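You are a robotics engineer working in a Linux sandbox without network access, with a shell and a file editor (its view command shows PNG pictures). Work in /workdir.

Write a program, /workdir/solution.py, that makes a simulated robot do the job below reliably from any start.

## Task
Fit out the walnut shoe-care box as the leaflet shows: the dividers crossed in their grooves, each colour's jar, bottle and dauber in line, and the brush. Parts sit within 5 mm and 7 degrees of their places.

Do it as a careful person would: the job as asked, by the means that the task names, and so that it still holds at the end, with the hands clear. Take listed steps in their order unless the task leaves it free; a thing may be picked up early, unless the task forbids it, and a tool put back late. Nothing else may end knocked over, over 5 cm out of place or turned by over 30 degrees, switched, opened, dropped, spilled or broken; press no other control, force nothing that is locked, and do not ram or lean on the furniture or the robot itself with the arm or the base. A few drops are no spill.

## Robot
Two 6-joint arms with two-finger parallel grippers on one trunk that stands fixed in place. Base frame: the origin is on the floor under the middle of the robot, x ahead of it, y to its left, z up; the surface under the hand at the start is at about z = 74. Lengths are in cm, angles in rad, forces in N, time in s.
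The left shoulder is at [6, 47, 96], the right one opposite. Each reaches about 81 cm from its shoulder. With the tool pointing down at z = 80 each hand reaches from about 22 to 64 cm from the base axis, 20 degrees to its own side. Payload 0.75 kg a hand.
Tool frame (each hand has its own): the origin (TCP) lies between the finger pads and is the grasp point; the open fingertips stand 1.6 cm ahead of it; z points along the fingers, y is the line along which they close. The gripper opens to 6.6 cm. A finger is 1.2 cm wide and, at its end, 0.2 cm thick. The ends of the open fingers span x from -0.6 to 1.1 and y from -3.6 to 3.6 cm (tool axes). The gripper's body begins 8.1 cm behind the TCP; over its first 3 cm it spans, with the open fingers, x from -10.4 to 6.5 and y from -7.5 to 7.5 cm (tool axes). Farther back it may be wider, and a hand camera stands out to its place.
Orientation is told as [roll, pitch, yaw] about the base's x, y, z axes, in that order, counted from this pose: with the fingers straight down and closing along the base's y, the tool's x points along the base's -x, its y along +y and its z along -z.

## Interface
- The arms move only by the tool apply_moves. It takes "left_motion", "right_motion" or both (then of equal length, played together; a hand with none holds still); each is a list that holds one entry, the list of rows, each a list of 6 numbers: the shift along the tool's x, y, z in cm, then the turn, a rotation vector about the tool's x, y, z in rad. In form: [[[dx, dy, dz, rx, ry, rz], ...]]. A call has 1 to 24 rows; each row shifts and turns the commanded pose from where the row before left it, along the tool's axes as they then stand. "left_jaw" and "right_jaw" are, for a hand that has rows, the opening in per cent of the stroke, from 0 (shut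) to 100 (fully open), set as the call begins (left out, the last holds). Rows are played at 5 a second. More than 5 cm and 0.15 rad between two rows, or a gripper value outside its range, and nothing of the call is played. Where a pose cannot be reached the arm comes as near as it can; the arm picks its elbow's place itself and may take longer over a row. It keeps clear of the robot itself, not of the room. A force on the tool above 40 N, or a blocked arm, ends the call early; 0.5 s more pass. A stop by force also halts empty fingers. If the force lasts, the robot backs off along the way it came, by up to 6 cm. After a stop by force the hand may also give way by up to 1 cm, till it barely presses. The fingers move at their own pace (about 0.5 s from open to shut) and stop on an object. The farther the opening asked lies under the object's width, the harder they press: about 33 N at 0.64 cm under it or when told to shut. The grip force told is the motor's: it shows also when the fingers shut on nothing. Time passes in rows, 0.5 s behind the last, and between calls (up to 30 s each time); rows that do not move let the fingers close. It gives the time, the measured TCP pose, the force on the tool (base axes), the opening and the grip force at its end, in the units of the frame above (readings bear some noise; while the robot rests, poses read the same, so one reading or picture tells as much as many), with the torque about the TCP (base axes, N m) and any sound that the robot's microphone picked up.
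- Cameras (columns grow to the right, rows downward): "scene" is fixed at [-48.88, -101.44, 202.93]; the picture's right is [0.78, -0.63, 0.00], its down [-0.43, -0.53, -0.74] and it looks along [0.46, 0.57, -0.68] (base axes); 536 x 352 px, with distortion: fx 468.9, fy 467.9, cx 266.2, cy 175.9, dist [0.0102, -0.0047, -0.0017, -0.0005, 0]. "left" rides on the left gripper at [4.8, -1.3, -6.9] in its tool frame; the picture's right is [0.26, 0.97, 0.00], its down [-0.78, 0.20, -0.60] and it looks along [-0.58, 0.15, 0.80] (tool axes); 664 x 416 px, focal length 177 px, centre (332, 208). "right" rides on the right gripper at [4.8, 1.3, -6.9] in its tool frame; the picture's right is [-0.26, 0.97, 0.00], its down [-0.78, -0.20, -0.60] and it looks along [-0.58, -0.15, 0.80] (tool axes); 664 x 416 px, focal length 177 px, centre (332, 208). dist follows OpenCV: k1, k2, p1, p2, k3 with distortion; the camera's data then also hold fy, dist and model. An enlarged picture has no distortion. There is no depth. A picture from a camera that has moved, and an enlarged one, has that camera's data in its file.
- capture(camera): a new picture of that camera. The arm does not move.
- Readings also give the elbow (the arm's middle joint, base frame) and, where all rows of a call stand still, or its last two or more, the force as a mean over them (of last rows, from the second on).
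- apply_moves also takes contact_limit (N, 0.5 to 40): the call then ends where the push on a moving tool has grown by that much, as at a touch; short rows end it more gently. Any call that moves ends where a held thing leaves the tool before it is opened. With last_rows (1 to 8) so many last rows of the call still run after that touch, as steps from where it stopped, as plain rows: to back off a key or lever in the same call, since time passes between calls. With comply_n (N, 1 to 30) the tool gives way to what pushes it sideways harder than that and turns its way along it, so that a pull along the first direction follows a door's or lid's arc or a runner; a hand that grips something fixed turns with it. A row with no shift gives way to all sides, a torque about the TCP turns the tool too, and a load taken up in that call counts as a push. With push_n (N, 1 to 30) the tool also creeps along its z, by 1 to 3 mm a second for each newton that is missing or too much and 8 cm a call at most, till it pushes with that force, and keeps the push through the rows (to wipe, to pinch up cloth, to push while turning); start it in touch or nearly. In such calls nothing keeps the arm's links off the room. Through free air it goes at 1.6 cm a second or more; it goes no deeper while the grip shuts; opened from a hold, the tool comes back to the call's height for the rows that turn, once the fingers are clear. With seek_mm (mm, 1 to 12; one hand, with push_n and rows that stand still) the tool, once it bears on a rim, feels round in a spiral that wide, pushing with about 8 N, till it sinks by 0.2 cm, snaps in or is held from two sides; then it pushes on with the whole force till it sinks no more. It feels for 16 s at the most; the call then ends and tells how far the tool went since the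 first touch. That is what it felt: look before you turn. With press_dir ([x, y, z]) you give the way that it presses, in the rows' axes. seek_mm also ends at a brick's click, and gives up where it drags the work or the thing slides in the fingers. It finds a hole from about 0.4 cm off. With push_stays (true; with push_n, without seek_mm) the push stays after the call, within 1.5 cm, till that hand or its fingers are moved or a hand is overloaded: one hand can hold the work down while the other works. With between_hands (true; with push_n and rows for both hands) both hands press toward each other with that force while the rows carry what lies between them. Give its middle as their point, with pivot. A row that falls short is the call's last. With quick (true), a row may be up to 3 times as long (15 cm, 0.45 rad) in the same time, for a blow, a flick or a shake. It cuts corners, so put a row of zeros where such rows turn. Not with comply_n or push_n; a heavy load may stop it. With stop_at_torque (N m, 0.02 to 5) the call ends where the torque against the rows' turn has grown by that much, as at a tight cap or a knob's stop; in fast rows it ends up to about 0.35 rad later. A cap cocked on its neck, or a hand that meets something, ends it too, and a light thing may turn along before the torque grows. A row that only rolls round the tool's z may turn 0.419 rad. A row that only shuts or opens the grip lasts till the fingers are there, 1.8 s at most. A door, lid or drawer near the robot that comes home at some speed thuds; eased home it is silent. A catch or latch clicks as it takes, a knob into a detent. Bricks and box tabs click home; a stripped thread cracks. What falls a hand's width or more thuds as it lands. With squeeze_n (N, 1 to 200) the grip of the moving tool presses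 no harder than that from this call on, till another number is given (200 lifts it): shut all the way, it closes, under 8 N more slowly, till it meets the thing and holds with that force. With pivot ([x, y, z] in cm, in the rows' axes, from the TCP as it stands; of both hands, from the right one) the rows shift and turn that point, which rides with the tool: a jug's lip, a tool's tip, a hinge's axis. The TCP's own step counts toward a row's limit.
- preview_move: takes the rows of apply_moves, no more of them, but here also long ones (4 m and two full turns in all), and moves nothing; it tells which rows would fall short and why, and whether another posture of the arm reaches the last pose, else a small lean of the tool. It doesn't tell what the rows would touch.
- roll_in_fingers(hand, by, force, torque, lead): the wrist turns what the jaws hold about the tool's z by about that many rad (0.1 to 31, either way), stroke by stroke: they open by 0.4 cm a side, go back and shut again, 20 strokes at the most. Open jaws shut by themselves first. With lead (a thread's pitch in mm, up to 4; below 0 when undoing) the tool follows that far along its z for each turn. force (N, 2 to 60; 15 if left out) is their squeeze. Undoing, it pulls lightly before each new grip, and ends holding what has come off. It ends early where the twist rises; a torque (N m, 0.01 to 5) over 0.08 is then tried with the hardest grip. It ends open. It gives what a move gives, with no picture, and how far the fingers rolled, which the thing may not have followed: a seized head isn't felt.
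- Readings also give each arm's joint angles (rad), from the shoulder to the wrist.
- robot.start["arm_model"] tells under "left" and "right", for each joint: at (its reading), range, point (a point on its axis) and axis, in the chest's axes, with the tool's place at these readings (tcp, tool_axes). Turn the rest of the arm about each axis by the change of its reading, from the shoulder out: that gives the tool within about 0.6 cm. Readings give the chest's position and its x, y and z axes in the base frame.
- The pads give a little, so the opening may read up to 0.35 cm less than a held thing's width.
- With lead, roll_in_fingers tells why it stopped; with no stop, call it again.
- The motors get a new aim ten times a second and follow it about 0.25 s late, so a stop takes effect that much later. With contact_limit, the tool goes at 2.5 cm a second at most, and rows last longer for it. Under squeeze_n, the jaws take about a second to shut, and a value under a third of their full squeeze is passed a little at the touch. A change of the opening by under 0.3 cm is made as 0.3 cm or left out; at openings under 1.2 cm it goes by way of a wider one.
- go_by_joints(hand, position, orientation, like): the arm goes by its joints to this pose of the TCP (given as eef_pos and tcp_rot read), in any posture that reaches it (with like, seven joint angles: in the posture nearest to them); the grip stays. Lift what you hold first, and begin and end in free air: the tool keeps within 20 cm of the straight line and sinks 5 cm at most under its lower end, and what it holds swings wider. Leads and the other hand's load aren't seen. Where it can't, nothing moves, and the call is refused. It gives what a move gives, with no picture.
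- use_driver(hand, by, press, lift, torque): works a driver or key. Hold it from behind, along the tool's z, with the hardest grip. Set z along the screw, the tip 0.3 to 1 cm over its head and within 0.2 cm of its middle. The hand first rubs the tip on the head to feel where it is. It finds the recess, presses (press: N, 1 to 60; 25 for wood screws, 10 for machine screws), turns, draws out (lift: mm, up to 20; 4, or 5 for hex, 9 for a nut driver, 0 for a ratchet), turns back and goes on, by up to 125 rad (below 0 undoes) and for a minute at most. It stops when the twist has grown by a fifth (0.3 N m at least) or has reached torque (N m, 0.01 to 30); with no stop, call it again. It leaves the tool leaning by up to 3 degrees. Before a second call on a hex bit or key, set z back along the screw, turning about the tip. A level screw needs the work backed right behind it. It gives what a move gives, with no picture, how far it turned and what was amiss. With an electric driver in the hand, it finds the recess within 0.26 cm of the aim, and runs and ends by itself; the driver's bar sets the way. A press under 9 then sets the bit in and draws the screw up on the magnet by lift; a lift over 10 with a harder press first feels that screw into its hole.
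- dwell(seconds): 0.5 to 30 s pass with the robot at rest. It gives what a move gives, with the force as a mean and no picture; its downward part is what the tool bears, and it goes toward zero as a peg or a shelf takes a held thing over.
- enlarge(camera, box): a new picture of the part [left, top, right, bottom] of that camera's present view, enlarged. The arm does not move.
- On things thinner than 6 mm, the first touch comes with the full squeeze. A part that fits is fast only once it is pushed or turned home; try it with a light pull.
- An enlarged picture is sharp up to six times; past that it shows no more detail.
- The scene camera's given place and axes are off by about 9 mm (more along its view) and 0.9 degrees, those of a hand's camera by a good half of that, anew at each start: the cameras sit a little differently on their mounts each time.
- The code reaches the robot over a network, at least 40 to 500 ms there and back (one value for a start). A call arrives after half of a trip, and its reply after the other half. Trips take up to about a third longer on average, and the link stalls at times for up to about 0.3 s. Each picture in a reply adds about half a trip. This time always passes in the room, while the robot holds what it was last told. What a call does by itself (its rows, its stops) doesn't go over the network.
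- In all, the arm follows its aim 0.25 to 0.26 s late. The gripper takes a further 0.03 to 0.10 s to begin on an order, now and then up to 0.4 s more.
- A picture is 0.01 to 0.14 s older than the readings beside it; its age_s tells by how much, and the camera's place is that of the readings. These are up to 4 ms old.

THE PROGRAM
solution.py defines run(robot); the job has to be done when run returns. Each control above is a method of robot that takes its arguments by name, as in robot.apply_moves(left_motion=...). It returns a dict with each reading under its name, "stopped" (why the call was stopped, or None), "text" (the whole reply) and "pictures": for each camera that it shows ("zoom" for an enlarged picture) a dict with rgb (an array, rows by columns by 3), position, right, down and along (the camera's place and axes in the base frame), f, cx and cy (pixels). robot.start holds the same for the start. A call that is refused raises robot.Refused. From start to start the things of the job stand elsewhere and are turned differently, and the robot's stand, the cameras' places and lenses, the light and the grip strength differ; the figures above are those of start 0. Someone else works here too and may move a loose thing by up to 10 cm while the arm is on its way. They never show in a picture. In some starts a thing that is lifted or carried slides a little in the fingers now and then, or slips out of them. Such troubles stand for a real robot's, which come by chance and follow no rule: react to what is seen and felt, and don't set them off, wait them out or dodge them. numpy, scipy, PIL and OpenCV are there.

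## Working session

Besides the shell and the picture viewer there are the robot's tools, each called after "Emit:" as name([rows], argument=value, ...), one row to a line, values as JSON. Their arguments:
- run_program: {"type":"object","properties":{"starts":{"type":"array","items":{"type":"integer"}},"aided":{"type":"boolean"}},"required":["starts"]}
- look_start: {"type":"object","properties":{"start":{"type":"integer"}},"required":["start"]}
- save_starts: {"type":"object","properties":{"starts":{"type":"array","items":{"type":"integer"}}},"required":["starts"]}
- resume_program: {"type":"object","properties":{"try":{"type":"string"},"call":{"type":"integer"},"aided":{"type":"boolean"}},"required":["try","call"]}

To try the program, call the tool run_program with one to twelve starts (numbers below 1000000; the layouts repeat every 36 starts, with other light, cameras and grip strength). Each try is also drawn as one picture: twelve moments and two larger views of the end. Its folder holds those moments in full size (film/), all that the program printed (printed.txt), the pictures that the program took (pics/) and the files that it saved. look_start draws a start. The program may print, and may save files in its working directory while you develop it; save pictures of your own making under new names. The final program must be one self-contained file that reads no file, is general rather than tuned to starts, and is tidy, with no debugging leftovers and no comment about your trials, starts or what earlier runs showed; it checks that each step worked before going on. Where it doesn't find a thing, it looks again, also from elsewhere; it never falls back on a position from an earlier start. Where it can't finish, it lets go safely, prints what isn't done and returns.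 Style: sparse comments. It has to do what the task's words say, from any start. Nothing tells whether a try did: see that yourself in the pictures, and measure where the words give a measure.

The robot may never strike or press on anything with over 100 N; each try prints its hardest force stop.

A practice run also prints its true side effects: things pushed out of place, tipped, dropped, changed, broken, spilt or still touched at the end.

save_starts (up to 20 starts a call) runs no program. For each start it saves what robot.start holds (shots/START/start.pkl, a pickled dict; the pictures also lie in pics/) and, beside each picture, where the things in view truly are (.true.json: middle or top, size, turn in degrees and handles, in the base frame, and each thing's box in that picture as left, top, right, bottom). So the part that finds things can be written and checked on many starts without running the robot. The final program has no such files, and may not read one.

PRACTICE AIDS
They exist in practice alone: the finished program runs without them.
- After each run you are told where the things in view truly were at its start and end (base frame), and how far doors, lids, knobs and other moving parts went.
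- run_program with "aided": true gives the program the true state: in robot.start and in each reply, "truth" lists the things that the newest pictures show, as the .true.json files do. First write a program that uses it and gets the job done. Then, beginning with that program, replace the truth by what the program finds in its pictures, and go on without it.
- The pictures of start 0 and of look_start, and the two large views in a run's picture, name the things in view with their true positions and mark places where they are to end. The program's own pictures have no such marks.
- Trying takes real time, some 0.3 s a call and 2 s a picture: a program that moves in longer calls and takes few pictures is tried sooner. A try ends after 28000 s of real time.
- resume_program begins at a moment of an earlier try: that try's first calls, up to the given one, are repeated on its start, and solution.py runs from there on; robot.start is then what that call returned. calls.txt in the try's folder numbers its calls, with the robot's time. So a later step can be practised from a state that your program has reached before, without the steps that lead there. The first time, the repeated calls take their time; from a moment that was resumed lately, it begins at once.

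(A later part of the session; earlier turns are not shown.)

Emit:
run_program(starts=[3240,3241,3242,3243,3244,3245,3246,3247,3248,3249,3250,3251])

```text
start 3240: the program ran to its end; ended at 1115 s after 592 calls; force stops 0; side effects: none; picture: runs/076_start3240/film.png
truly, at the start (base frame, cm): walnut shoe-care box middle [43.0, -8.1, 76.2], turned -90.0 degrees; long divider middle [25.8, -10.9, 76.5], turned -94.0 degrees; short divider middle [28.1, -32.3, 76.5], turned -3.0 degrees; short divider middle [27.8, -36.5, 76.5], turned -3.0 degrees; short divider middle [27.6, -40.7, 76.5], turned -3.0 degrees; black polish jar middle [56.8, -21.6, 76.6], turned 23.0 degrees; black tint bottle middle [25.5, 10.1, 78.2], turned 83.0 degrees; black dauber middle [54.5, -39.0, 79.8], turned -81.0 degrees; brown polish jar middle [30.6, 20.2, 76.6], turned 4.0 degrees; brown tint bottle middle [53.9, 16.6, 78.2], turned 4.0 degrees; brown dauber middle [46.2, -40.2, 79.8], turned -81.0 degrees; red polish jar middle [58.2, 5.3, 76.6], turned 99.0 degrees; red tint bottle middle [27.1, 31.8, 78.2], turned -30.0 degrees; red dauber middle [42.1, -40.9, 79.8], turned -81.0 degrees; blue polish jar middle [42.8, 13.6, 76.6], turned 11.0 degrees; blue tint bottle middle [37.3, 22.5, 78.2], turned -10.0 degrees
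truly, at the end (base frame, cm): walnut shoe-care box middle [42.9, -8.2, 76.2], turned -89.0 degrees; long divider middle [41.7, -5.4, 76.7], turned 91.0 degrees; short divider middle [41.8, -11.2, 76.7], turned 1.0 degrees; short divider middle [41.7, -5.5, 76.7], turned -179.0 degrees; short divider middle [41.6, 0.3, 76.7], turned -179.0 degrees; black polish jar middle [38.7, 3.3, 77.6], turned 54.0 degrees; black tint bottle middle [44.5, 3.2, 79.2], turned 54.0 degrees; black dauber middle [48.9, 3.4, 80.2], turned -4.0 degrees; brown polish jar middle [38.9, -2.7, 77.6], turned -86.0 degrees; brown tint bottle middle [44.7, -2.5, 79.2], turned -26.0 degrees; brown dauber middle [49.0, -2.4, 80.2], turned -3.0 degrees; red polish jar middle [39.0, -8.5, 77.6], turned 85.0 degrees; red tint bottle middle [44.6, -8.4, 79.2], turned -164.0 degrees; red dauber middle [49.0, -8.2, 80.2], turned -6.0 degrees; blue polish jar middle [39.0, -14.4, 77.6], turned -108.0 degrees; blue tint bottle middle [44.8, -14.3, 79.2], turned -159.0 degrees
Recovering: the short divider doesn't go down.
Recovering: the short divider doesn't go down.
Recovering: the blue bottle isn't where it was.
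The box is fitted out.

start 3241: the program ran to its end; ended at 901 s after 481 calls; force stops 0; side effects: none; picture: runs/076_start3241/film.png
truly, at the start (base frame, cm): walnut shoe-care box middle [42.5, -3.6, 76.2], turned -82.0 degrees; long divider middle [26.3, -1.4, 76.5], turned -86.0 degrees; short divider middle [31.1, -25.8, 76.5], turned 11.0 degrees; short divider middle [31.9, -29.9, 76.5], turned 11.0 degrees; short divider middle [32.7, -34.0, 76.5], turned 11.0 degrees; black polish jar middle [42.1, 17.6, 76.6], turned -109.0 degrees; black tint bottle middle [31.1, 25.7, 78.2], turned 136.0 degrees; black dauber middle [56.8, -31.3, 79.8], turned -72.0 degrees; brown polish jar middle [26.9, 15.7, 76.6], turned 118.0 degrees; brown tint bottle middle [66.6, 21.1, 78.2], turned 167.0 degrees; brown dauber middle [48.8, -33.9, 79.8], turned -72.0 degrees; red polish jar middle [56.8, 5.2, 76.6], turned -18.0 degrees; red tint bottle middle [25.2, 33.7, 78.2], turned 83.0 degrees; red dauber middle [44.8, -35.2, 79.8], turned -72.0 degrees; blue polish jar middle [51.7, 25.7, 76.6], turned -166.0 degrees; blue tint bottle middle [40.8, 28.8, 78.2], turned 119.0 degrees
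truly, at the end (base frame, cm): walnut shoe-care box middle [42.5, -3.6, 76.2], turned -82.0 degrees; long divider middle [41.0, -1.1, 76.7], turned -82.0 degrees; short divider middle [41.7, -6.8, 76.7], turned 8.0 degrees; short divider middle [41.0, -1.0, 76.7], turned 8.0 degrees; short divider middle [40.2, 4.7, 76.7], turned -172.0 degrees; black polish jar middle [36.9, 7.2, 77.6], turned -116.0 degrees; black tint bottle middle [42.8, 7.9, 79.2], turned 128.0 degrees; black dauber middle [47.0, 8.6, 80.2], turned -139.0 degrees; brown polish jar middle [37.7, 1.3, 77.6], turned 96.0 degrees; brown tint bottle middle [43.6, 2.1, 79.2], turned 175.0 degrees; brown dauber middle [47.8, 2.8, 80.2], turned 57.0 degrees; red polish jar middle [38.6, -4.4, 77.6], turned -10.0 degrees; red tint bottle middle [44.3, -3.6, 79.2], turned -59.0 degrees; red dauber middle [48.7, -3.0, 80.2], turned -4.0 degrees; blue polish jar middle [39.4, -10.2, 77.6], turned 51.0 degrees; blue tint bottle middle [45.2, -9.3, 79.2], turned -39.0 degrees
The box is fitted out.

start 3242: the program ran to its end; ended at 952 s after 476 calls; force stops 0; side effects: none; picture: runs/076_start3242/film.png
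truly, at the start (base frame, cm): walnut shoe-care box middle [43.7, -3.3, 76.2], turned -90.0 degrees; long divider middle [27.1, -9.9, 76.5], turned -77.0 degrees; short divider middle [29.0, -26.2, 76.5], turned 11.0 degrees; short divider middle [29.8, -30.3, 76.5], turned 11.0 degrees; short divider middle [30.6, -34.4, 76.5], turned 11.0 degrees; black polish jar middle [56.1, 5.8, 76.6], turned 167.0 degrees; black tint bottle middle [27.1, 26.4, 78.2], turned -138.0 degrees; black dauber middle [54.2, -31.9, 79.8], turned -77.0 degrees; brown polish jar middle [27.6, 16.0, 76.6], turned -70.0 degrees; brown tint bottle middle [53.7, 27.0, 78.2], turned -90.0 degrees; brown dauber middle [46.1, -33.9, 79.8], turned -77.0 degrees; red polish jar middle [55.8, 19.1, 76.6], turned -69.0 degrees; red tint bottle middle [28.3, 37.6, 78.2], turned -85.0 degrees; red dauber middle [42.0, -34.8, 79.8], turned -77.0 degrees; blue polish jar middle [37.5, 18.1, 76.6], turned -69.0 degrees; blue tint bottle middle [45.0, 26.9, 78.2], turned 148.0 degrees
truly, at the end (base frame, cm): walnut shoe-care box middle [43.7, -3.3, 76.2], turned -90.0 degrees; long divider middle [42.5, -0.5, 76.7], turned -90.0 degrees; short divider middle [42.6, -6.4, 76.7], turned 0.0 degrees; short divider middle [42.5, -0.5, 76.7], turned -180.0 degrees; short divider middle [42.6, 5.2, 76.7], turned -180.0 degrees; black polish jar middle [39.5, 7.9, 77.6], turned 92.0 degrees; black tint bottle middle [45.5, 8.2, 79.2], turned -77.0 degrees; black dauber middle [49.9, 8.3, 80.2], turned -136.0 degrees; brown polish jar middle [39.7, 2.3, 77.6], turned -24.0 degrees; brown tint bottle middle [45.6, 2.4, 79.2], turned -108.0 degrees; brown dauber middle [49.9, 2.5, 80.2], turned -137.0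 degrees; red polish jar middle [39.9, -3.6, 77.6], turned -98.0 degrees; red tint bottle middle [45.5, -3.4, 79.2], turned 5.0 degrees; red dauber middle [49.9, -3.3, 80.2], turned -1.0 degrees; blue polish jar middle [39.7, -9.4, 77.6], turned 37.0 degrees; blue tint bottle middle [45.6, -9.4, 79.2], turned -121.0 degrees
Recovering: the brown bottle isn't where it was.
The box is fitted out.

start 3243: the program ran to its end; ended at 935 s after 492 calls; force stops 0; side effects: none; picture: runs/076_start3243/film.png
truly, at the start (base frame, cm): walnut shoe-care box middle [51.3, -3.5, 76.2], turned -94.0 degrees; long divider middle [34.4, -1.5, 76.5], turned -74.0 degrees; short divider middle [35.2, -27.1, 76.5], turned -2.0 degrees; short divider middle [35.0, -31.3, 76.5], turned -2.0 degrees; short divider middle [34.8, -35.5, 76.5], turned -2.0 degrees; black polish jar middle [63.9, 27.3, 76.6], turned -67.0 degrees; black tint bottle middle [39.3, 30.8, 78.2], turned 70.0 degrees; black dauber middle [58.1, -32.1, 79.8], turned -87.0 degrees; brown polish jar middle [31.1, 39.5, 76.6], turned 3.0 degrees; brown tint bottle middle [56.0, 25.0, 78.2], turned -87.0 degrees; brown dauber middle [49.7, -32.5, 79.8], turned -87.0 degrees; red polish jar middle [55.8, 17.8, 76.6], turned -90.0 degrees; red tint bottle middle [32.3, 19.4, 78.2], turned -157.0 degrees; red dauber middle [45.5, -32.7, 79.8], turned -87.0 degrees; blue polish jar middle [45.1, 18.1, 76.6], turned -40.0 degrees; blue tint bottle middle [46.9, 26.1, 78.2], turned -84.0 degrees
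truly, at the end (base frame, cm): walnut shoe-care box middle [51.3, -3.4, 76.2], turned -94.0 degrees; long divider middle [50.4, -0.6, 76.7], turned -94.0 degrees; short divider middle [50.0, -6.3, 76.7], turned -3.0 degrees; short divider middle [50.4, -0.5, 76.7], turned -4.0 degrees; short divider middle [50.8, 5.2, 76.7], turned 176.0 degrees; black polish jar middle [48.4, 8.1, 77.6], turned -101.0 degrees; black tint bottle middle [53.9, 7.9, 79.2], turned 126.0 degrees; black dauber middle [58.3, 7.8, 80.2], turned -136.0 degrees; brown polish jar middle [47.8, 2.6, 77.6], turned 89.0 degrees; brown tint bottle middle [53.6, 2.0, 79.2], turned -76.0 degrees; brown dauber middle [58.0, 1.9, 80.2], turned 44.0 degrees; red polish jar middle [47.5, -3.2, 77.6], turned -154.0 degrees; red tint bottle middle [53.1, -3.6, 79.2], turned -26.0 degrees; red dauber middle [57.5, -3.8, 80.2], turned 179.0 degrees; blue polish jar middle [46.9, -9.1, 77.6], turned -149.0 degrees; blue tint bottle middle [52.9, -9.5, 79.2], turned 2.0 degrees
The box is fitted out.

start 3244: the program ran to its end; ended at 1000 s after 522 calls; force stops 0; side effects: none; picture: runs/076_start3244/film.png
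truly, at the start (base frame, cm): walnut shoe-care box middle [44.2, -5.4, 76.2], turned -90.0 degrees; long divider middle [26.7, -4.9, 76.5], turned -97.0 degrees; short divider middle [28.0, -23.7, 76.5], turned -3.0 degrees; short divider middle [27.8, -27.9, 76.5], turned -3.0 degrees; short divider middle [27.6, -32.0, 76.5], turned -3.0 degrees; black polish jar middle [56.7, 4.5, 76.6], turned 119.0 degrees; black tint bottle middle [47.4, 23.8, 78.2], turned 92.0 degrees; black dauber middle [53.3, -26.9, 79.8], turned -88.0 degrees; brown polish jar middle [25.6, 18.1, 76.6], turned -12.0 degrees; brown tint bottle middle [47.2, 14.7, 78.2], turned -76.0 degrees; brown dauber middle [44.9, -27.3, 79.8], turned -88.0 degrees; red polish jar middle [55.0, 15.4, 76.6], turned -33.0 degrees; red tint bottle middle [30.2, 30.4, 78.2], turned -2.0 degrees; red dauber middle [40.7, -27.4, 79.8], turned -88.0 degrees; blue polish jar middle [36.6, 16.2, 76.6], turned -62.0 degrees; blue tint bottle middle [56.2, 24.4, 78.2], turned -21.0 degrees
truly, at the end (base frame, cm): walnut shoe-care box middle [44.1, -5.4, 76.2], turned -90.0 degrees; long divider middle [43.0, -2.7, 76.7], turned -90.0 degrees; short divider middle [43.0, -8.5, 76.7], turned 0.0 degrees; short divider middle [43.1, -2.7, 76.7], turned 0.0 degrees; short divider middle [43.0, 3.1, 76.7], turned 180.0 degrees; black polish jar middle [40.1, 5.8, 77.6], turned 60.0 degrees; black tint bottle middle [45.8, 6.0, 79.2], turned 78.0 degrees; black dauber middle [50.4, 6.1, 80.2], turned -146.0 degrees; brown polish jar middle [40.1, 0.2, 77.6], turned 63.0 degrees; brown tint bottle middle [46.0, 0.1, 79.2], turned -60.0 degrees; brown dauber middle [50.3, 0.2, 80.2], turned -131.0 degrees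; red polish jar middle [40.3, -5.8, 77.6], turned -122.0 degrees; red tint bottle middle [46.1, -5.7, 79.2], turned 89.0 degrees; red dauber middle [50.3, -5.5, 80.2], turned -103.0 degrees; blue polish jar middle [40.2, -11.5, 77.6], turned 28.0 degrees; blue tint bottle middle [46.0, -11.4, 79.2], turned 24.0 degrees
Recovering: the blue jar isn't where it was.
The box is fitted out.

start 3245: the program ran to its end; ended at 1281 s after 631 calls; force stops 0; side effects: none; picture: runs/076_start3245/film.png
truly, at the start (base frame, cm): walnut shoe-care box middle [48.3, -8.7, 76.2], turned 96.0 degrees; long divider middle [26.7, -7.3, 76.5], turned -89.0 degrees; short divider middle [29.5, -30.2, 76.5], turned -13.0 degrees; short divider middle [28.5, -34.2, 76.5], turned -13.0 degrees; short divider middle [27.6, -38.3, 76.5], turned -13.0 degrees; black polish jar middle [38.7, 15.4, 76.6], turned -133.0 degrees; black tint bottle middle [39.6, 23.9, 78.2], turned 46.0 degrees; black dauber middle [55.6, -40.0, 79.8], turned -92.0 degrees; brown polish jar middle [34.5, 5.8, 76.6], turned -83.0 degrees; brown tint bottle middle [47.5, 25.9, 78.2], turned -108.0 degrees; brown dauber middle [47.2, -39.8, 79.8], turned -92.0 degrees; red polish jar middle [58.6, 11.7, 76.6], turned -100.0 degrees; red tint bottle middle [56.7, 29.4, 78.2], turned 78.0 degrees; red dauber middle [43.0, -39.7, 79.8], turned -92.0 degrees; blue polish jar middle [58.4, 21.9, 76.6], turned 171.0 degrees; blue tint bottle middle [26.5, 25.6, 78.2], turned 40.0 degrees
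truly, at the end (base frame, cm): walnut shoe-care box middle [48.4, -8.6, 76.2], turned 95.0 degrees; long divider middle [49.7, -11.2, 76.7], turned -85.0 degrees; short divider middle [50.3, -17.0, 76.7], turned 5.0 degrees; short divider middle [49.7, -11.2, 76.7], turned 5.0 degrees; short divider middle [49.2, -5.4, 76.7], turned 5.0 degrees; black polish jar middle [53.5, -19.8, 77.6], turned 112.0 degrees; black tint bottle middle [47.6, -20.0, 79.2], turned -10.0 degrees; black dauber middle [43.2, -20.5, 80.2], turned -71.0 degrees; brown polish jar middle [52.9, -13.6, 77.6], turned -93.0 degrees; brown tint bottle middle [47.1, -14.5, 79.2], turned 119.0 degrees; brown dauber middle [42.7, -14.7, 80.2], turned -52.0 degrees; red polish jar middle [52.3, -7.9, 77.6], turned -155.0 degrees; red tint bottle middle [46.6, -8.8, 79.2], turned -37.0 degrees; red dauber middle [42.1, -9.0, 80.2], turned -56.0 degrees; blue polish jar middle [51.9, -2.5, 77.6], turned 116.0 degrees; blue tint bottle middle [46.0, -2.8, 79.2], turned -60.0 degrees
The box is fitted out.

start 3246: the program ran to its end; ended at 1154 s after 551 calls; force stops 0; side effects: none; picture: runs/076_start3246/film.png
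truly, at the start (base frame, cm): walnut shoe-care box middle [52.4, 1.2, 76.2], turned -89.0 degrees; long divider middle [36.6, -0.2, 76.5], turned -105.0 degrees; short divider middle [39.0, -18.4, 76.5], turned -5.0 degrees; short divider middle [38.7, -22.6, 76.5], turned -5.0 degrees; short divider middle [38.3, -26.8, 76.5], turned -5.0 degrees; black polish jar middle [55.9, 23.3, 76.6], turned -120.0 degrees; black tint bottle middle [45.4, 34.1, 78.2], turned -127.0 degrees; black dauber middle [63.0, -28.8, 79.8], turned -100.0 degrees; brown polish jar middle [35.2, 25.6, 76.6], turned -97.0 degrees; brown tint bottle middle [67.1, 11.8, 78.2], turned -172.0 degrees; brown dauber middle [54.8, -27.3, 79.8], turned -100.0 degrees; red polish jar middle [65.1, 34.8, 76.6], turned 49.0 degrees; red tint bottle middle [64.0, 22.9, 78.2], turned -175.0 degrees; red dauber middle [50.6, -26.6, 79.8], turned -100.0 degrees; blue polish jar middle [47.3, 23.3, 76.6], turned -53.0 degrees; blue tint bottle middle [67.6, -7.9, 78.2], turned -101.0 degrees
truly, at the end (base frame, cm): walnut shoe-care box middle [52.3, 1.2, 76.2], turned -89.0 degrees; long divider middle [51.2, 3.9, 76.7], turned -89.0 degrees; short divider middle [51.3, -1.9, 76.7], turned -179.0 degrees; short divider middle [51.2, 3.9, 76.7], turned 1.0 degrees; short divider middle [51.0, 9.7, 76.7], turned -179.0 degrees; black polish jar middle [48.2, 12.5, 77.6], turned -133.0 degrees; black tint bottle middle [54.1, 12.7, 79.2], turned -110.0 degrees; black dauber middle [58.3, 12.7, 80.2], turned 172.0 degrees; brown polish jar middle [48.5, 6.4, 77.6], turned -35.0 degrees; brown dauber middle [58.4, 6.9, 80.2], turned -53.0 degrees; red polish jar middle [48.5, 0.7, 77.6], turned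 36.0 degrees; red tint bottle middle [54.2, 1.1, 79.2], turned -173.0 degrees; red dauber middle [58.6, 1.2, 80.2], turned 7.0 degrees; blue polish jar middle [48.5, -5.0, 77.6], turned 24.0 degrees; blue tint bottle middle [54.3, -4.8, 79.2], turned -55.0 degrees; blue dauber middle [58.7, -4.6, 80.2], turned -96.0 degrees
Recovering: stopped in row 5 (right hand): the held thing left the tool.
The box is fitted out.

start 3247: the program ran to its end; ended at 952 s after 491 calls; force stops 0; side effects: none; picture: runs/076_start3247/film.png
truly, at the start (base frame, cm): walnut shoe-care box middle [49.5, -2.4, 76.2], turned -87.0 degrees; long divider middle [33.4, -6.3, 76.5], turned -102.0 degrees; short divider middle [38.9, -23.7, 76.5], turned -21.0 degrees; short divider middle [37.4, -27.7, 76.5], turned -21.0 degrees; short divider middle [35.9, -31.6, 76.5], turned -21.0 degrees; black polish jar middle [52.4, 20.3, 76.6], turned -84.0 degrees; black tint bottle middle [41.1, 30.1, 78.2], turned 111.0 degrees; black dauber middle [61.1, -35.0, 79.8], turned -88.0 degrees; brown polish jar middle [30.8, 13.5, 76.6], turned -79.0 degrees; brown tint bottle middle [51.5, 30.2, 78.2], turned 159.0 degrees; brown dauber middle [52.7, -35.3, 79.8], turned -88.0 degrees; red polish jar middle [62.9, -5.3, 76.6], turned 168.0 degrees; red tint bottle middle [62.6, 20.5, 78.2], turned 61.0 degrees; red dauber middle [48.5, -35.5, 79.8], turned -88.0 degrees; blue polish jar middle [44.8, 18.3, 76.6], turned -48.0 degrees; blue tint bottle middle [32.1, 25.1, 78.2], turned 96.0 degrees
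truly, at the end (base frame, cm): walnut shoe-care box middle [49.5, -2.3, 76.2], turned -87.0 degrees; long divider middle [48.3, 0.3, 76.7], turned -87.0 degrees; short divider middle [48.6, -5.4, 76.7], turned -177.0 degrees; short divider middle [48.3, 0.4, 76.7], turned 3.0 degrees; short divider middle [48.0, 6.2, 76.7], turned 3.0 degrees; black polish jar middle [45.3, 8.7, 77.6], turned -99.0 degrees; black tint bottle middle [51.0, 9.1, 79.2], turned 55.0 degrees; black dauber middle [55.1, 9.3, 80.2], turned -144.0 degrees; brown polish jar middle [45.3, 3.0, 77.6], turned -121.0 degrees; brown tint bottle middle [51.1, 3.4, 79.2], turned 101.0 degrees; brown dauber middle [55.5, 3.6, 80.2], turned 36.0 degrees; red polish jar middle [45.6, -2.8, 77.6], turned -115.0 degrees; red tint bottle middle [51.3, -2.5, 79.2], turned 19.0 degrees; blue polish jar middle [45.9, -8.7, 77.6], turned 146.0 degrees; blue tint bottle middle [51.7, -8.2, 79.2], turned -49.0 degrees; blue dauber middle [56.0, -8.0, 80.2], turned -101.0 degrees
Recovering: the blue jar isn't where it was.
The box is fitted out.

start 3248: the program ran to its end; ended at 1022 s after 529 calls; force stops 0; side effects: none; picture: runs/076_start3248/film.png
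truly, at the start (base frame, cm): walnut shoe-care box middle [48.4, 1.7, 76.2], turned -108.0 degrees; long divider middle [30.1, -2.1, 76.5], turned -73.0 degrees; short divider middle [32.9, -19.2, 76.5], turned 3.0 degrees; short divider middle [33.1, -23.4, 76.5], turned 3.0 degrees; short divider middle [33.3, -27.6, 76.5], turned 3.0 degrees; black polish jar middle [45.5, 26.2, 76.6], turned 83.0 degrees; black tint bottle middle [37.6, 32.5, 78.2], turned 92.0 degrees; black dauber middle [58.3, -26.5, 79.8], turned -80.0 degrees; brown polish jar middle [25.2, 18.4, 76.6], turned -113.0 degrees; brown tint bottle middle [67.9, 29.0, 78.2], turned -145.0 degrees; brown dauber middle [50.0, -27.9, 79.8], turned -80.0 degrees; red polish jar middle [56.9, 23.1, 76.6], turned -7.0 degrees; red tint bottle middle [37.7, 24.5, 78.2], turned -75.0 degrees; red dauber middle [45.8, -28.6, 79.8], turned -80.0 degrees; blue polish jar middle [26.2, 38.8, 76.6], turned 63.0 degrees; blue tint bottle middle [46.1, 35.5, 78.2], turned -168.0 degrees
truly, at the end (base frame, cm): walnut shoe-care box middle [48.4, 1.6, 76.2], turned -108.0 degrees; long divider middle [48.2, 4.6, 76.7], turned -108.0 degrees; short divider middle [46.4, -0.9, 76.7], turned 161.0 degrees; short divider middle [50.0, 10.1, 76.7], turned 162.0 degrees; short divider middle [48.2, 4.6, 76.7], turned 161.0 degrees; black polish jar middle [48.3, 13.8, 77.6], turned 64.0 degrees; black tint bottle middle [53.7, 11.9, 79.2], turned 28.0 degrees; black dauber middle [57.8, 10.6, 80.2], turned -9.0 degrees; brown polish jar middle [46.6, 8.1, 77.6], turned -162.0 degrees; brown tint bottle middle [52.0, 6.4, 79.2], turned -148.0 degrees; brown dauber middle [56.1, 5.1, 80.2], turned 21.0 degrees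; red polish jar middle [44.8, 2.5, 77.6], turned -26.0 degrees; red tint bottle middle [50.1, 0.9, 79.2], turned 161.0 degrees; red dauber middle [54.1, -0.5, 80.2], turned -174.0 degrees; blue polish jar middle [42.9, -3.1, 77.6], turned -106.0 degrees; blue tint bottle middle [48.4, -4.6, 79.2], turned 53.0 degrees
The box is fitted out.

start 3249: the program ran to its end; ended at 939 s after 497 calls; force stops 0; side effects: none; picture: runs/076_start3249/film.png
truly, at the start (base frame, cm): walnut shoe-care box middle [40.5, -13.6, 76.2], turned -90.0 degrees; long divider middle [27.3, -15.9, 76.5], turned -88.0 degrees; short divider middle [31.2, -33.6, 76.5], turned -2.0 degrees; short divider middle [31.1, -37.8, 76.5], turned -2.0 degrees; short divider middle [31.0, -42.0, 76.5], turned -2.0 degrees; black polish jar middle [51.5, 11.8, 76.6], turned -26.0 degrees; black tint bottle middle [30.9, 9.4, 78.2], turned -177.0 degrees; black dauber middle [53.2, -40.8, 79.8], turned -86.0 degrees; brown polish jar middle [43.9, 9.0, 76.6], turned 167.0 degrees; brown tint bottle middle [55.2, 4.4, 78.2], turned 80.0 degrees; brown dauber middle [44.9, -41.4, 79.8], turned -86.0 degrees; red polish jar middle [62.5, 20.6, 76.6], turned -49.0 degrees; red tint bottle middle [25.1, 20.9, 78.2], turned 14.0 degrees; red dauber middle [40.7, -41.7, 79.8], turned -86.0 degrees; blue polish jar middle [55.0, -3.9, 76.6], turned -162.0 degrees; blue tint bottle middle [39.4, 17.7, 78.2], turned 36.0 degrees
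truly, at the end (base frame, cm): walnut shoe-care box middle [40.6, -13.5, 76.2], turned -90.0 degrees; long divider middle [39.5, -10.8, 76.7], turned -90.0 degrees; short divider middle [39.5, -16.6, 76.7], turned 0.0 degrees; short divider middle [39.5, -10.8, 76.7], turned 0.0 degrees; short divider middle [39.4, -5.0, 76.7], turned 0.0 degrees; black polish jar middle [36.5, -2.2, 77.6], turned -40.0 degrees; black tint bottle middle [42.3, -2.0, 79.2], turned 154.0 degrees; black dauber middle [46.7, -2.0, 80.2], turned -39.0 degrees; brown polish jar middle [36.7, -8.1, 77.6], turned -144.0 degrees; brown tint bottle middle [42.4, -8.1, 79.2], turned 80.0 degrees; brown dauber middle [46.7, -7.8, 80.2], turned -55.0 degrees; red polish jar middle [36.8, -13.9, 77.6], turned -123.0 degrees; red tint bottle middle [42.4, -13.8, 79.2], turned 135.0 degrees; red dauber middle [46.7, -13.7, 80.2], turned -55.0 degrees; blue polish jar middle [36.5, -19.5, 77.6], turned 63.0 degrees; blue tint bottle middle [42.2, -19.4, 79.2], turned -114.0 degrees
Recovering: stopped in row 6 (left hand): the held thing left the tool.
Recovering: stopped in row 6 (right hand): the held thing left the tool.
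The box is fitted out.

start 3250: the program ran to its end; ended at 1073 s after 564 calls; force stops 0; side effects: none; picture: runs/076_start3250/film.png
truly, at the start (base frame, cm): walnut shoe-care box middle [52.7, -11.5, 76.2], turned -90.0 degrees; long divider middle [39.1, -15.8, 76.5], turned -82.0 degrees; short divider middle [39.2, -33.8, 76.5], turned 16.0 degrees; short divider middle [40.4, -37.9, 76.5], turned 16.0 degrees; short divider middle [41.6, -41.9, 76.5], turned 16.0 degrees; black polish jar middle [66.1, -20.2, 76.6], turned 80.0 degrees; black tint bottle middle [44.9, 14.5, 78.2], turned -58.0 degrees; black dauber middle [65.8, -44.2, 79.8], turned -90.0 degrees; brown polish jar middle [36.6, 9.8, 76.6], turned 14.0 degrees; brown tint bottle middle [64.8, 2.0, 78.2], turned 97.0 degrees; brown dauber middle [57.4, -44.3, 79.8], turned -90.0 degrees; red polish jar middle [67.4, -12.4, 76.6], turned -92.0 degrees; red tint bottle middle [37.8, 27.4, 78.2], turned 169.0 degrees; red dauber middle [53.2, -44.3, 79.8], turned -90.0 degrees; blue polish jar middle [71.3, 20.4, 76.6], turned -64.0 degrees; blue tint bottle middle [53.2, 13.6, 78.2], turned 41.0 degrees
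truly, at the end (base frame, cm): walnut shoe-care box middle [52.7, -11.5, 76.2], turned -90.0 degrees; long divider middle [51.6, -8.8, 76.7], turned -90.0 degrees; short divider middle [51.6, -14.6, 76.7], turned 0.0 degrees; short divider middle [51.7, -3.0, 76.7], turned 180.0 degrees; short divider middle [51.6, -8.8, 76.7], turned 0.0 degrees; black polish jar middle [48.9, 0.0, 77.6], turned 125.0 degrees; black tint bottle middle [54.6, -0.1, 79.2], turned 32.0 degrees; black dauber middle [59.0, -0.2, 80.2], turned -135.0 degrees; brown polish jar middle [48.7, -5.8, 77.6], turned 14.0 degrees; brown tint bottle middle [54.6, -6.0, 79.2], turned 112.0 degrees; brown dauber middle [59.0, -5.8, 80.2], turned 46.0 degrees; red polish jar middle [48.6, -11.7, 77.6], turned -3.0 degrees; red tint bottle middle [54.5, -11.7, 79.2], turned 109.0 degrees; red dauber middle [59.0, -11.8, 80.2], turned -105.0 degrees; blue polish jar middle [48.6, -17.4, 77.6], turned 161.0 degrees; blue tint bottle middle [54.4, -17.4, 79.2], turned 88.0 degrees
Recovering: stopped in row 6 (right hand): the held thing left the tool.
Recovering: the blue bottle isn't where it was.
The box is fitted out.

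start 3251: the program ran to its end; ended at 1202 s after 617 calls; force stops 0; side effects: none; picture: runs/076_start3251/film.png
truly, at the start (base frame, cm): walnut shoe-care box middle [47.1, 5.4, 76.2], turned -92.0 degrees; long divider middle [31.2, 3.3, 76.5], turned -98.0 degrees; short divider middle [35.6, -16.8, 76.5], turned 2.0 degrees; short divider middle [35.7, -21.0, 76.5], turned 2.0 degrees; short divider middle [35.8, -25.2, 76.5], turned 2.0 degrees; black polish jar middle [59.4, 32.0, 76.6], turned -62.0 degrees; black tint bottle middle [35.1, 35.9, 78.2], turned 72.0 degrees; black dauber middle [59.6, -23.4, 79.8], turned -94.0 degrees; brown polish jar middle [32.5, 47.0, 76.6], turned -132.0 degrees; brown tint bottle middle [59.6, 42.6, 78.2], turned 159.0 degrees; brown dauber middle [51.2, -22.8, 79.8], turned -94.0 degrees; red polish jar middle [62.6, 1.1, 76.6], turned -69.0 degrees; red tint bottle middle [31.5, 27.0, 78.2], turned -136.0 degrees; red dauber middle [47.0, -22.5, 79.8], turned -94.0 degrees; blue polish jar middle [49.9, 27.8, 76.6], turned -75.0 degrees; blue tint bottle middle [48.4, 38.2, 78.2], turned 134.0 degrees
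truly, at the end (base frame, cm): walnut shoe-care box middle [47.0, 5.2, 76.2], turned -92.0 degrees; long divider middle [46.0, 8.0, 76.7], turned -92.0 degrees; short divider middle [45.8, 2.3, 76.7], turned 178.0 degrees; short divider middle [46.0, 8.0, 76.7], turned 178.0 degrees; short divider middle [46.2, 13.8, 76.7], turned 178.0 degrees; black polish jar middle [43.3, 16.8, 77.6], turned -94.0 degrees; black tint bottle middle [49.3, 16.6, 79.2], turned 55.0 degrees; black dauber middle [53.6, 16.5, 80.2], turned 8.0 degrees; brown polish jar middle [43.3, 10.9, 77.6], turned -179.0 degrees; brown tint bottle middle [49.1, 10.8, 79.2], turned 111.0 degrees; brown dauber middle [53.5, 10.6, 80.2], turned -38.0 degrees; red polish jar middle [43.1, 5.2, 77.6], turned -146.0 degrees; red tint bottle middle [48.8, 5.2, 79.2], turned 147.0 degrees; red dauber middle [53.2, 4.9, 80.2], turned -169.0 degrees; blue polish jar middle [43.1, -0.9, 77.6], turned -137.0 degrees; blue tint bottle middle [48.7, -0.6, 79.2], turned 42.0 degrees
Recovering: the red dauber isn't where it was.
The box is fitted out.
```

```bash
cd /workdir && cat dev/endcheck.py; cat dev/lastpics.py; ls runs/076_start3246
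```

```text
"""Reads lines: start | box x y yaw | long x y z yaw | 3 shorts x y z yaw | then x y z of jar,bottle,dauber per colour (blue: no dauber)."""
import sys,numpy as np
names=[c+' '+k for c in ('black','brown','red','blue') for k in ('jar','bottle','dauber')][:11]
seats=[(x,y,z) for y in (11.45,5.65,-0.15,-5.95) for x,z in ((-4,77.65),(1.8,79.2),(6.2,80.2))][:11]
for line in sys.stdin:
    if not line.strip(): continue
    v=[float(x) for x in line.replace('|',' ').replace(',',' ').split()]
    s,(bx,by,yaw),v=int(v[0]),v[1:4],v[4:]
    a=np.radians(yaw+90); R=np.array([[np.cos(a),np.sin(a)],[-np.sin(a),np.cos(a)]])
    loc=lambda p:np.r_[R@(np.array(p[:2])-(bx,by)),p[2]]
    out=[(np.linalg.norm(loc(v[:3])-(-1.1,2.75,76.7)),'long')]; ang=[abs((v[3]-yaw+90)%180-90)]
    used=set()
    for i in range(3):
        p=v[4+4*i:8+4*i]; e=[np.linalg.norm(loc(p)-(-1.1,y,76.7)) for y in (8.55,2.75,-3.05)]
        used.add(int(np.argmin(e))); out.append((min(e),'short')); ang.append(abs((p[3]-yaw)%180-90))
    for i,(n,S) in enumerate(zip(names,seats)): out.append((np.linalg.norm(loc(v[16+3*i:19+3*i])-S),n))
    print(s,len(v)==49,len(used)==3,[(round(float(e),2),n) for e,n in sorted(out)[-3:]],'divider turn',max(ang))
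import sys,cv2,numpy as np,glob
ims=[]
for d in sorted(glob.glob('/workdir/runs/'+sys.argv[1])):
    f=sorted(glob.glob(d+'/pics/*.png'))[-int(sys.argv[2])]
    im=cv2.imread(f)[0:290,110:554]
    im=np.clip(255*(im/255.)**.75,0,255).astype(np.uint8)
    cv2.putText(im,d[-4:]+' '+f.split('/')[-1][:-4],(5,20),0,.6,(0,255,255),2); ims.append(im)
ims+=[ims[0]*0]*(-len(ims)%4)
cv2.imwrite('/workdir/view/a.png',np.vstack([np.hstack(ims[i:i+4]) for i in range(0,len(ims),4)]))
calls.txt
film
film.png
pics
printed.txt
solution.py
```

```bash
cd /workdir && cat > /tmp/e76.txt <<'E'
3240|42.9 -8.2 -89|41.7 -5.4 76.7 91|41.8 -11.2 76.7 1|41.7 -5.5 76.7 -179|41.6 0.3 76.7 -179|38.7 3.3 77.6|44.5 3.2 79.2|48.9 3.4 80.2|38.9 -2.7 77.6|44.7 -2.5 79.2|49.0 -2.4 80.2|39.0 -8.5 77.6|44.6 -8.4 79.2|49.0 -8.2 80.2|39.0 -14.4 77.6|44.8 -14.3 79.2
3241|42.5 -3.6 -82|41.0 -1.1 76.7 -82|41.7 -6.8 76.7 8|41.0 -1.0 76.7 8|40.2 4.7 76.7 -172|36.9 7.2 77.6|42.8 7.9 79.2|47.0 8.6 80.2|37.7 1.3 77.6|43.6 2.1 79.2|47.8 2.8 80.2|38.6 -4.4 77.6|44.3 -3.6 79.2|48.7 -3.0 80.2|39.4 -10.2 77.6|45.2 -9.3 79.2
3242|43.7 -3.3 -90|42.5 -0.5 76.7 -90|42.6 -6.4 76.7 0|42.5 -0.5 76.7 -180|42.6 5.2 76.7 -180|39.5 7.9 77.6|45.5 8.2 79.2|49.9 8.3 80.2|39.7 2.3 77.6|45.6 2.4 79.2|49.9 2.5 80.2|39.9 -3.6 77.6|45.5 -3.4 79.2|49.9 -3.3 80.2|39.7 -9.4 77.6|45.6 -9.4 79.2
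3243|51.3 -3.4 -94|50.4 -0.6 76.7 -94|50.0 -6.3 76.7 -3|50.4 -0.5 76.7 -4|50.8 5.2 76.7 176|48.4 8.1 77.6|53.9 7.9 79.2|58.3 7.8 80.2|47.8 2.6 77.6|53.6 2.0 79.2|58.0 1.9 80.2|47.5 -3.2 77.6|53.1 -3.6 79.2|57.5 -3.8 80.2|46.9 -9.1 77.6|52.9 -9.5 79.2
3244|44.1 -5.4 -90|43.0 -2.7 76.7 -90|43.0 -8.5 76.7 0|43.1 -2.7 76.7 0|43.0 3.1 76.7 180|40.1 5.8 77.6|45.8 6.0 79.2|50.4 6.1 80.2|40.1 0.2 77.6|46.0 0.1 79.2|50.3 0.2 80.2|40.3 -5.8 77.6|46.1 -5.7 79.2|50.3 -5.5 80.2|40.2 -11.5 77.6|46.0 -11.4 79.2
3245|48.4 -8.6 95|49.7 -11.2 76.7 -85|50.3 -17.0 76.7 5|49.7 -11.2 76.7 5|49.2 -5.4 76.7 5|53.5 -19.8 77.6|47.6 -20.0 79.2|43.2 -20.5 80.2|52.9 -13.6 77.6|47.1 -14.5 79.2|42.7 -14.7 80.2|52.3 -7.9 77.6|46.6 -8.8 79.2|42.1 -9.0 80.2|51.9 -2.5 77.6|46.0 -2.8 79.2
3247|49.5 -2.3 -87|48.3 0.3 76.7 -87|48.6 -5.4 76.7 -177|48.3 0.4 76.7 3|48.0 6.2 76.7 3|45.3 8.7 77.6|51.0 9.1 79.2|55.1 9.3 80.2|45.3 3.0 77.6|51.1 3.4 79.2|55.5 3.6 80.2|45.6 -2.8 77.6|51.3 -2.5 79.2|nan nan nan|45.9 -8.7 77.6|51.7 -8.2 79.2
3246|52.3 1.2 -89|51.2 3.9 76.7 -89|51.3 -1.9 76.7 -179|51.2 3.9 76.7 1|51.0 9.7 76.7 -179|48.2 12.5 77.6|54.1 12.7 79.2|58.3 12.7 80.2|48.5 6.4 77.6|nan nan nan|58.4 6.9 80.2|48.5 0.7 77.6|54.2 1.1 79.2|58.6 1.2 80.2|48.5 -5.0 77.6|54.3 -4.8 79.2
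3248|48.4 1.6 -108|48.2 4.6 76.7 -108|46.4 -0.9 76.7 161|50.0 10.1 76.7 162|48.2 4.6 76.7 161|48.3 13.8 77.6|53.7 11.9 79.2|57.8 10.6 80.2|46.6 8.1 77.6|52.0 6.4 79.2|56.1 5.1 80.2|44.8 2.5 77.6|50.1 0.9 79.2|54.1 -0.5 80.2|42.9 -3.1 77.6|48.4 -4.6 79.2
3249|40.6 -13.5 -90|39.5 -10.8 76.7 -90|39.5 -16.6 76.7 0|39.5 -10.8 76.7 0|39.4 -5.0 76.7 0|36.5 -2.2 77.6|42.3 -2.0 79.2|46.7 -2.0 80.2|36.7 -8.1 77.6|42.4 -8.1 79.2|46.7 -7.8 80.2|36.8 -13.9 77.6|42.4 -13.8 79.2|46.7 -13.7 80.2|36.5 -19.5 77.6|42.2 -19.4 79.2
3250|52.7 -11.5 -90|51.6 -8.8 76.7 -90|51.6 -14.6 76.7 0|51.7 -3.0 76.7 180|51.6 -8.8 76.7 0|48.9 0.0 77.6|54.6 -0.1 79.2|59.0 -0.2 80.2|48.7 -5.8 77.6|54.6 -6.0 79.2|59.0 -5.8 80.2|48.6 -11.7 77.6|54.5 -11.7 79.2|59.0 -11.8 80.2|48.6 -17.4 77.6|54.4 -17.4 79.2
3251|47.0 5.2 -92|46.0 8.0 76.7 -92|45.8 2.3 76.7 178|46.0 8.0 76.7 178|46.2 13.8 76.7 178|43.3 16.8 77.6|49.3 16.6 79.2|53.6 16.5 80.2|43.3 10.9 77.6|49.1 10.8 79.2|53.5 10.6 80.2|43.1 5.2 77.6|48.8 5.2 79.2|53.2 4.9 80.2|43.1 -0.9 77.6|48.7 -0.6 79.2
E
sed -i 's/for e,n in sorted(out)\[-3:\]/for e,n in sorted(o for o in out if np.isfinite(o[0]))[-3:]/' dev/endcheck.py; python3 dev/endcheck.py < /tmp/e76.txt; python3 dev/lastpics.py '076_*' 1; cp view/a.png view/b.png;  python3 dev/lastpics.py '076_*' 2
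```

```text
3240 True True [(0.14, 'brown jar'), (0.18, 'blue bottle'), (0.19, 'blue jar')] divider turn 0.0
3241 True True [(0.16, 'brown jar'), (0.16, 'blue jar'), (0.18, 'brown bottle')] divider turn 0.0
3242 True True [(0.18, 'blue bottle'), (0.25, 'red jar'), (0.32, 'black jar')] divider turn 0.0
3243 True True [(0.22, 'red jar'), (0.22, 'blue bottle'), (0.36, 'black jar')] divider turn 1.0
3244 True True [(0.25, 'red bottle'), (0.25, 'black jar'), (0.32, 'red jar')] divider turn 0.0
3245 True True [(0.19, 'red bottle'), (0.22, 'red jar'), (0.29, 'brown jar')] divider turn 0.0
3247 True True [(0.27, 'blue jar'), (0.33, 'black bottle'), (0.46, 'black jar')] divider turn 0.0
3246 True True [(0.21, 'blue jar'), (0.35, 'red jar'), (0.48, 'brown jar')] divider turn 0.0
3248 True True [(0.28, 'brown jar'), (0.32, 'blue jar'), (0.32, 'red jar')] divider turn 1.0
3249 True True [(0.25, 'brown bottle'), (0.27, 'brown jar'), (0.32, 'red jar')] divider turn 0.0
3250 True True [(0.18, 'red dauber'), (0.18, 'brown bottle'), (0.21, 'black jar')] divider turn 0.0
3251 True True [(0.21, 'red bottle'), (0.24, 'blue bottle'), (0.43, 'blue jar')] divider turn 0.0
```

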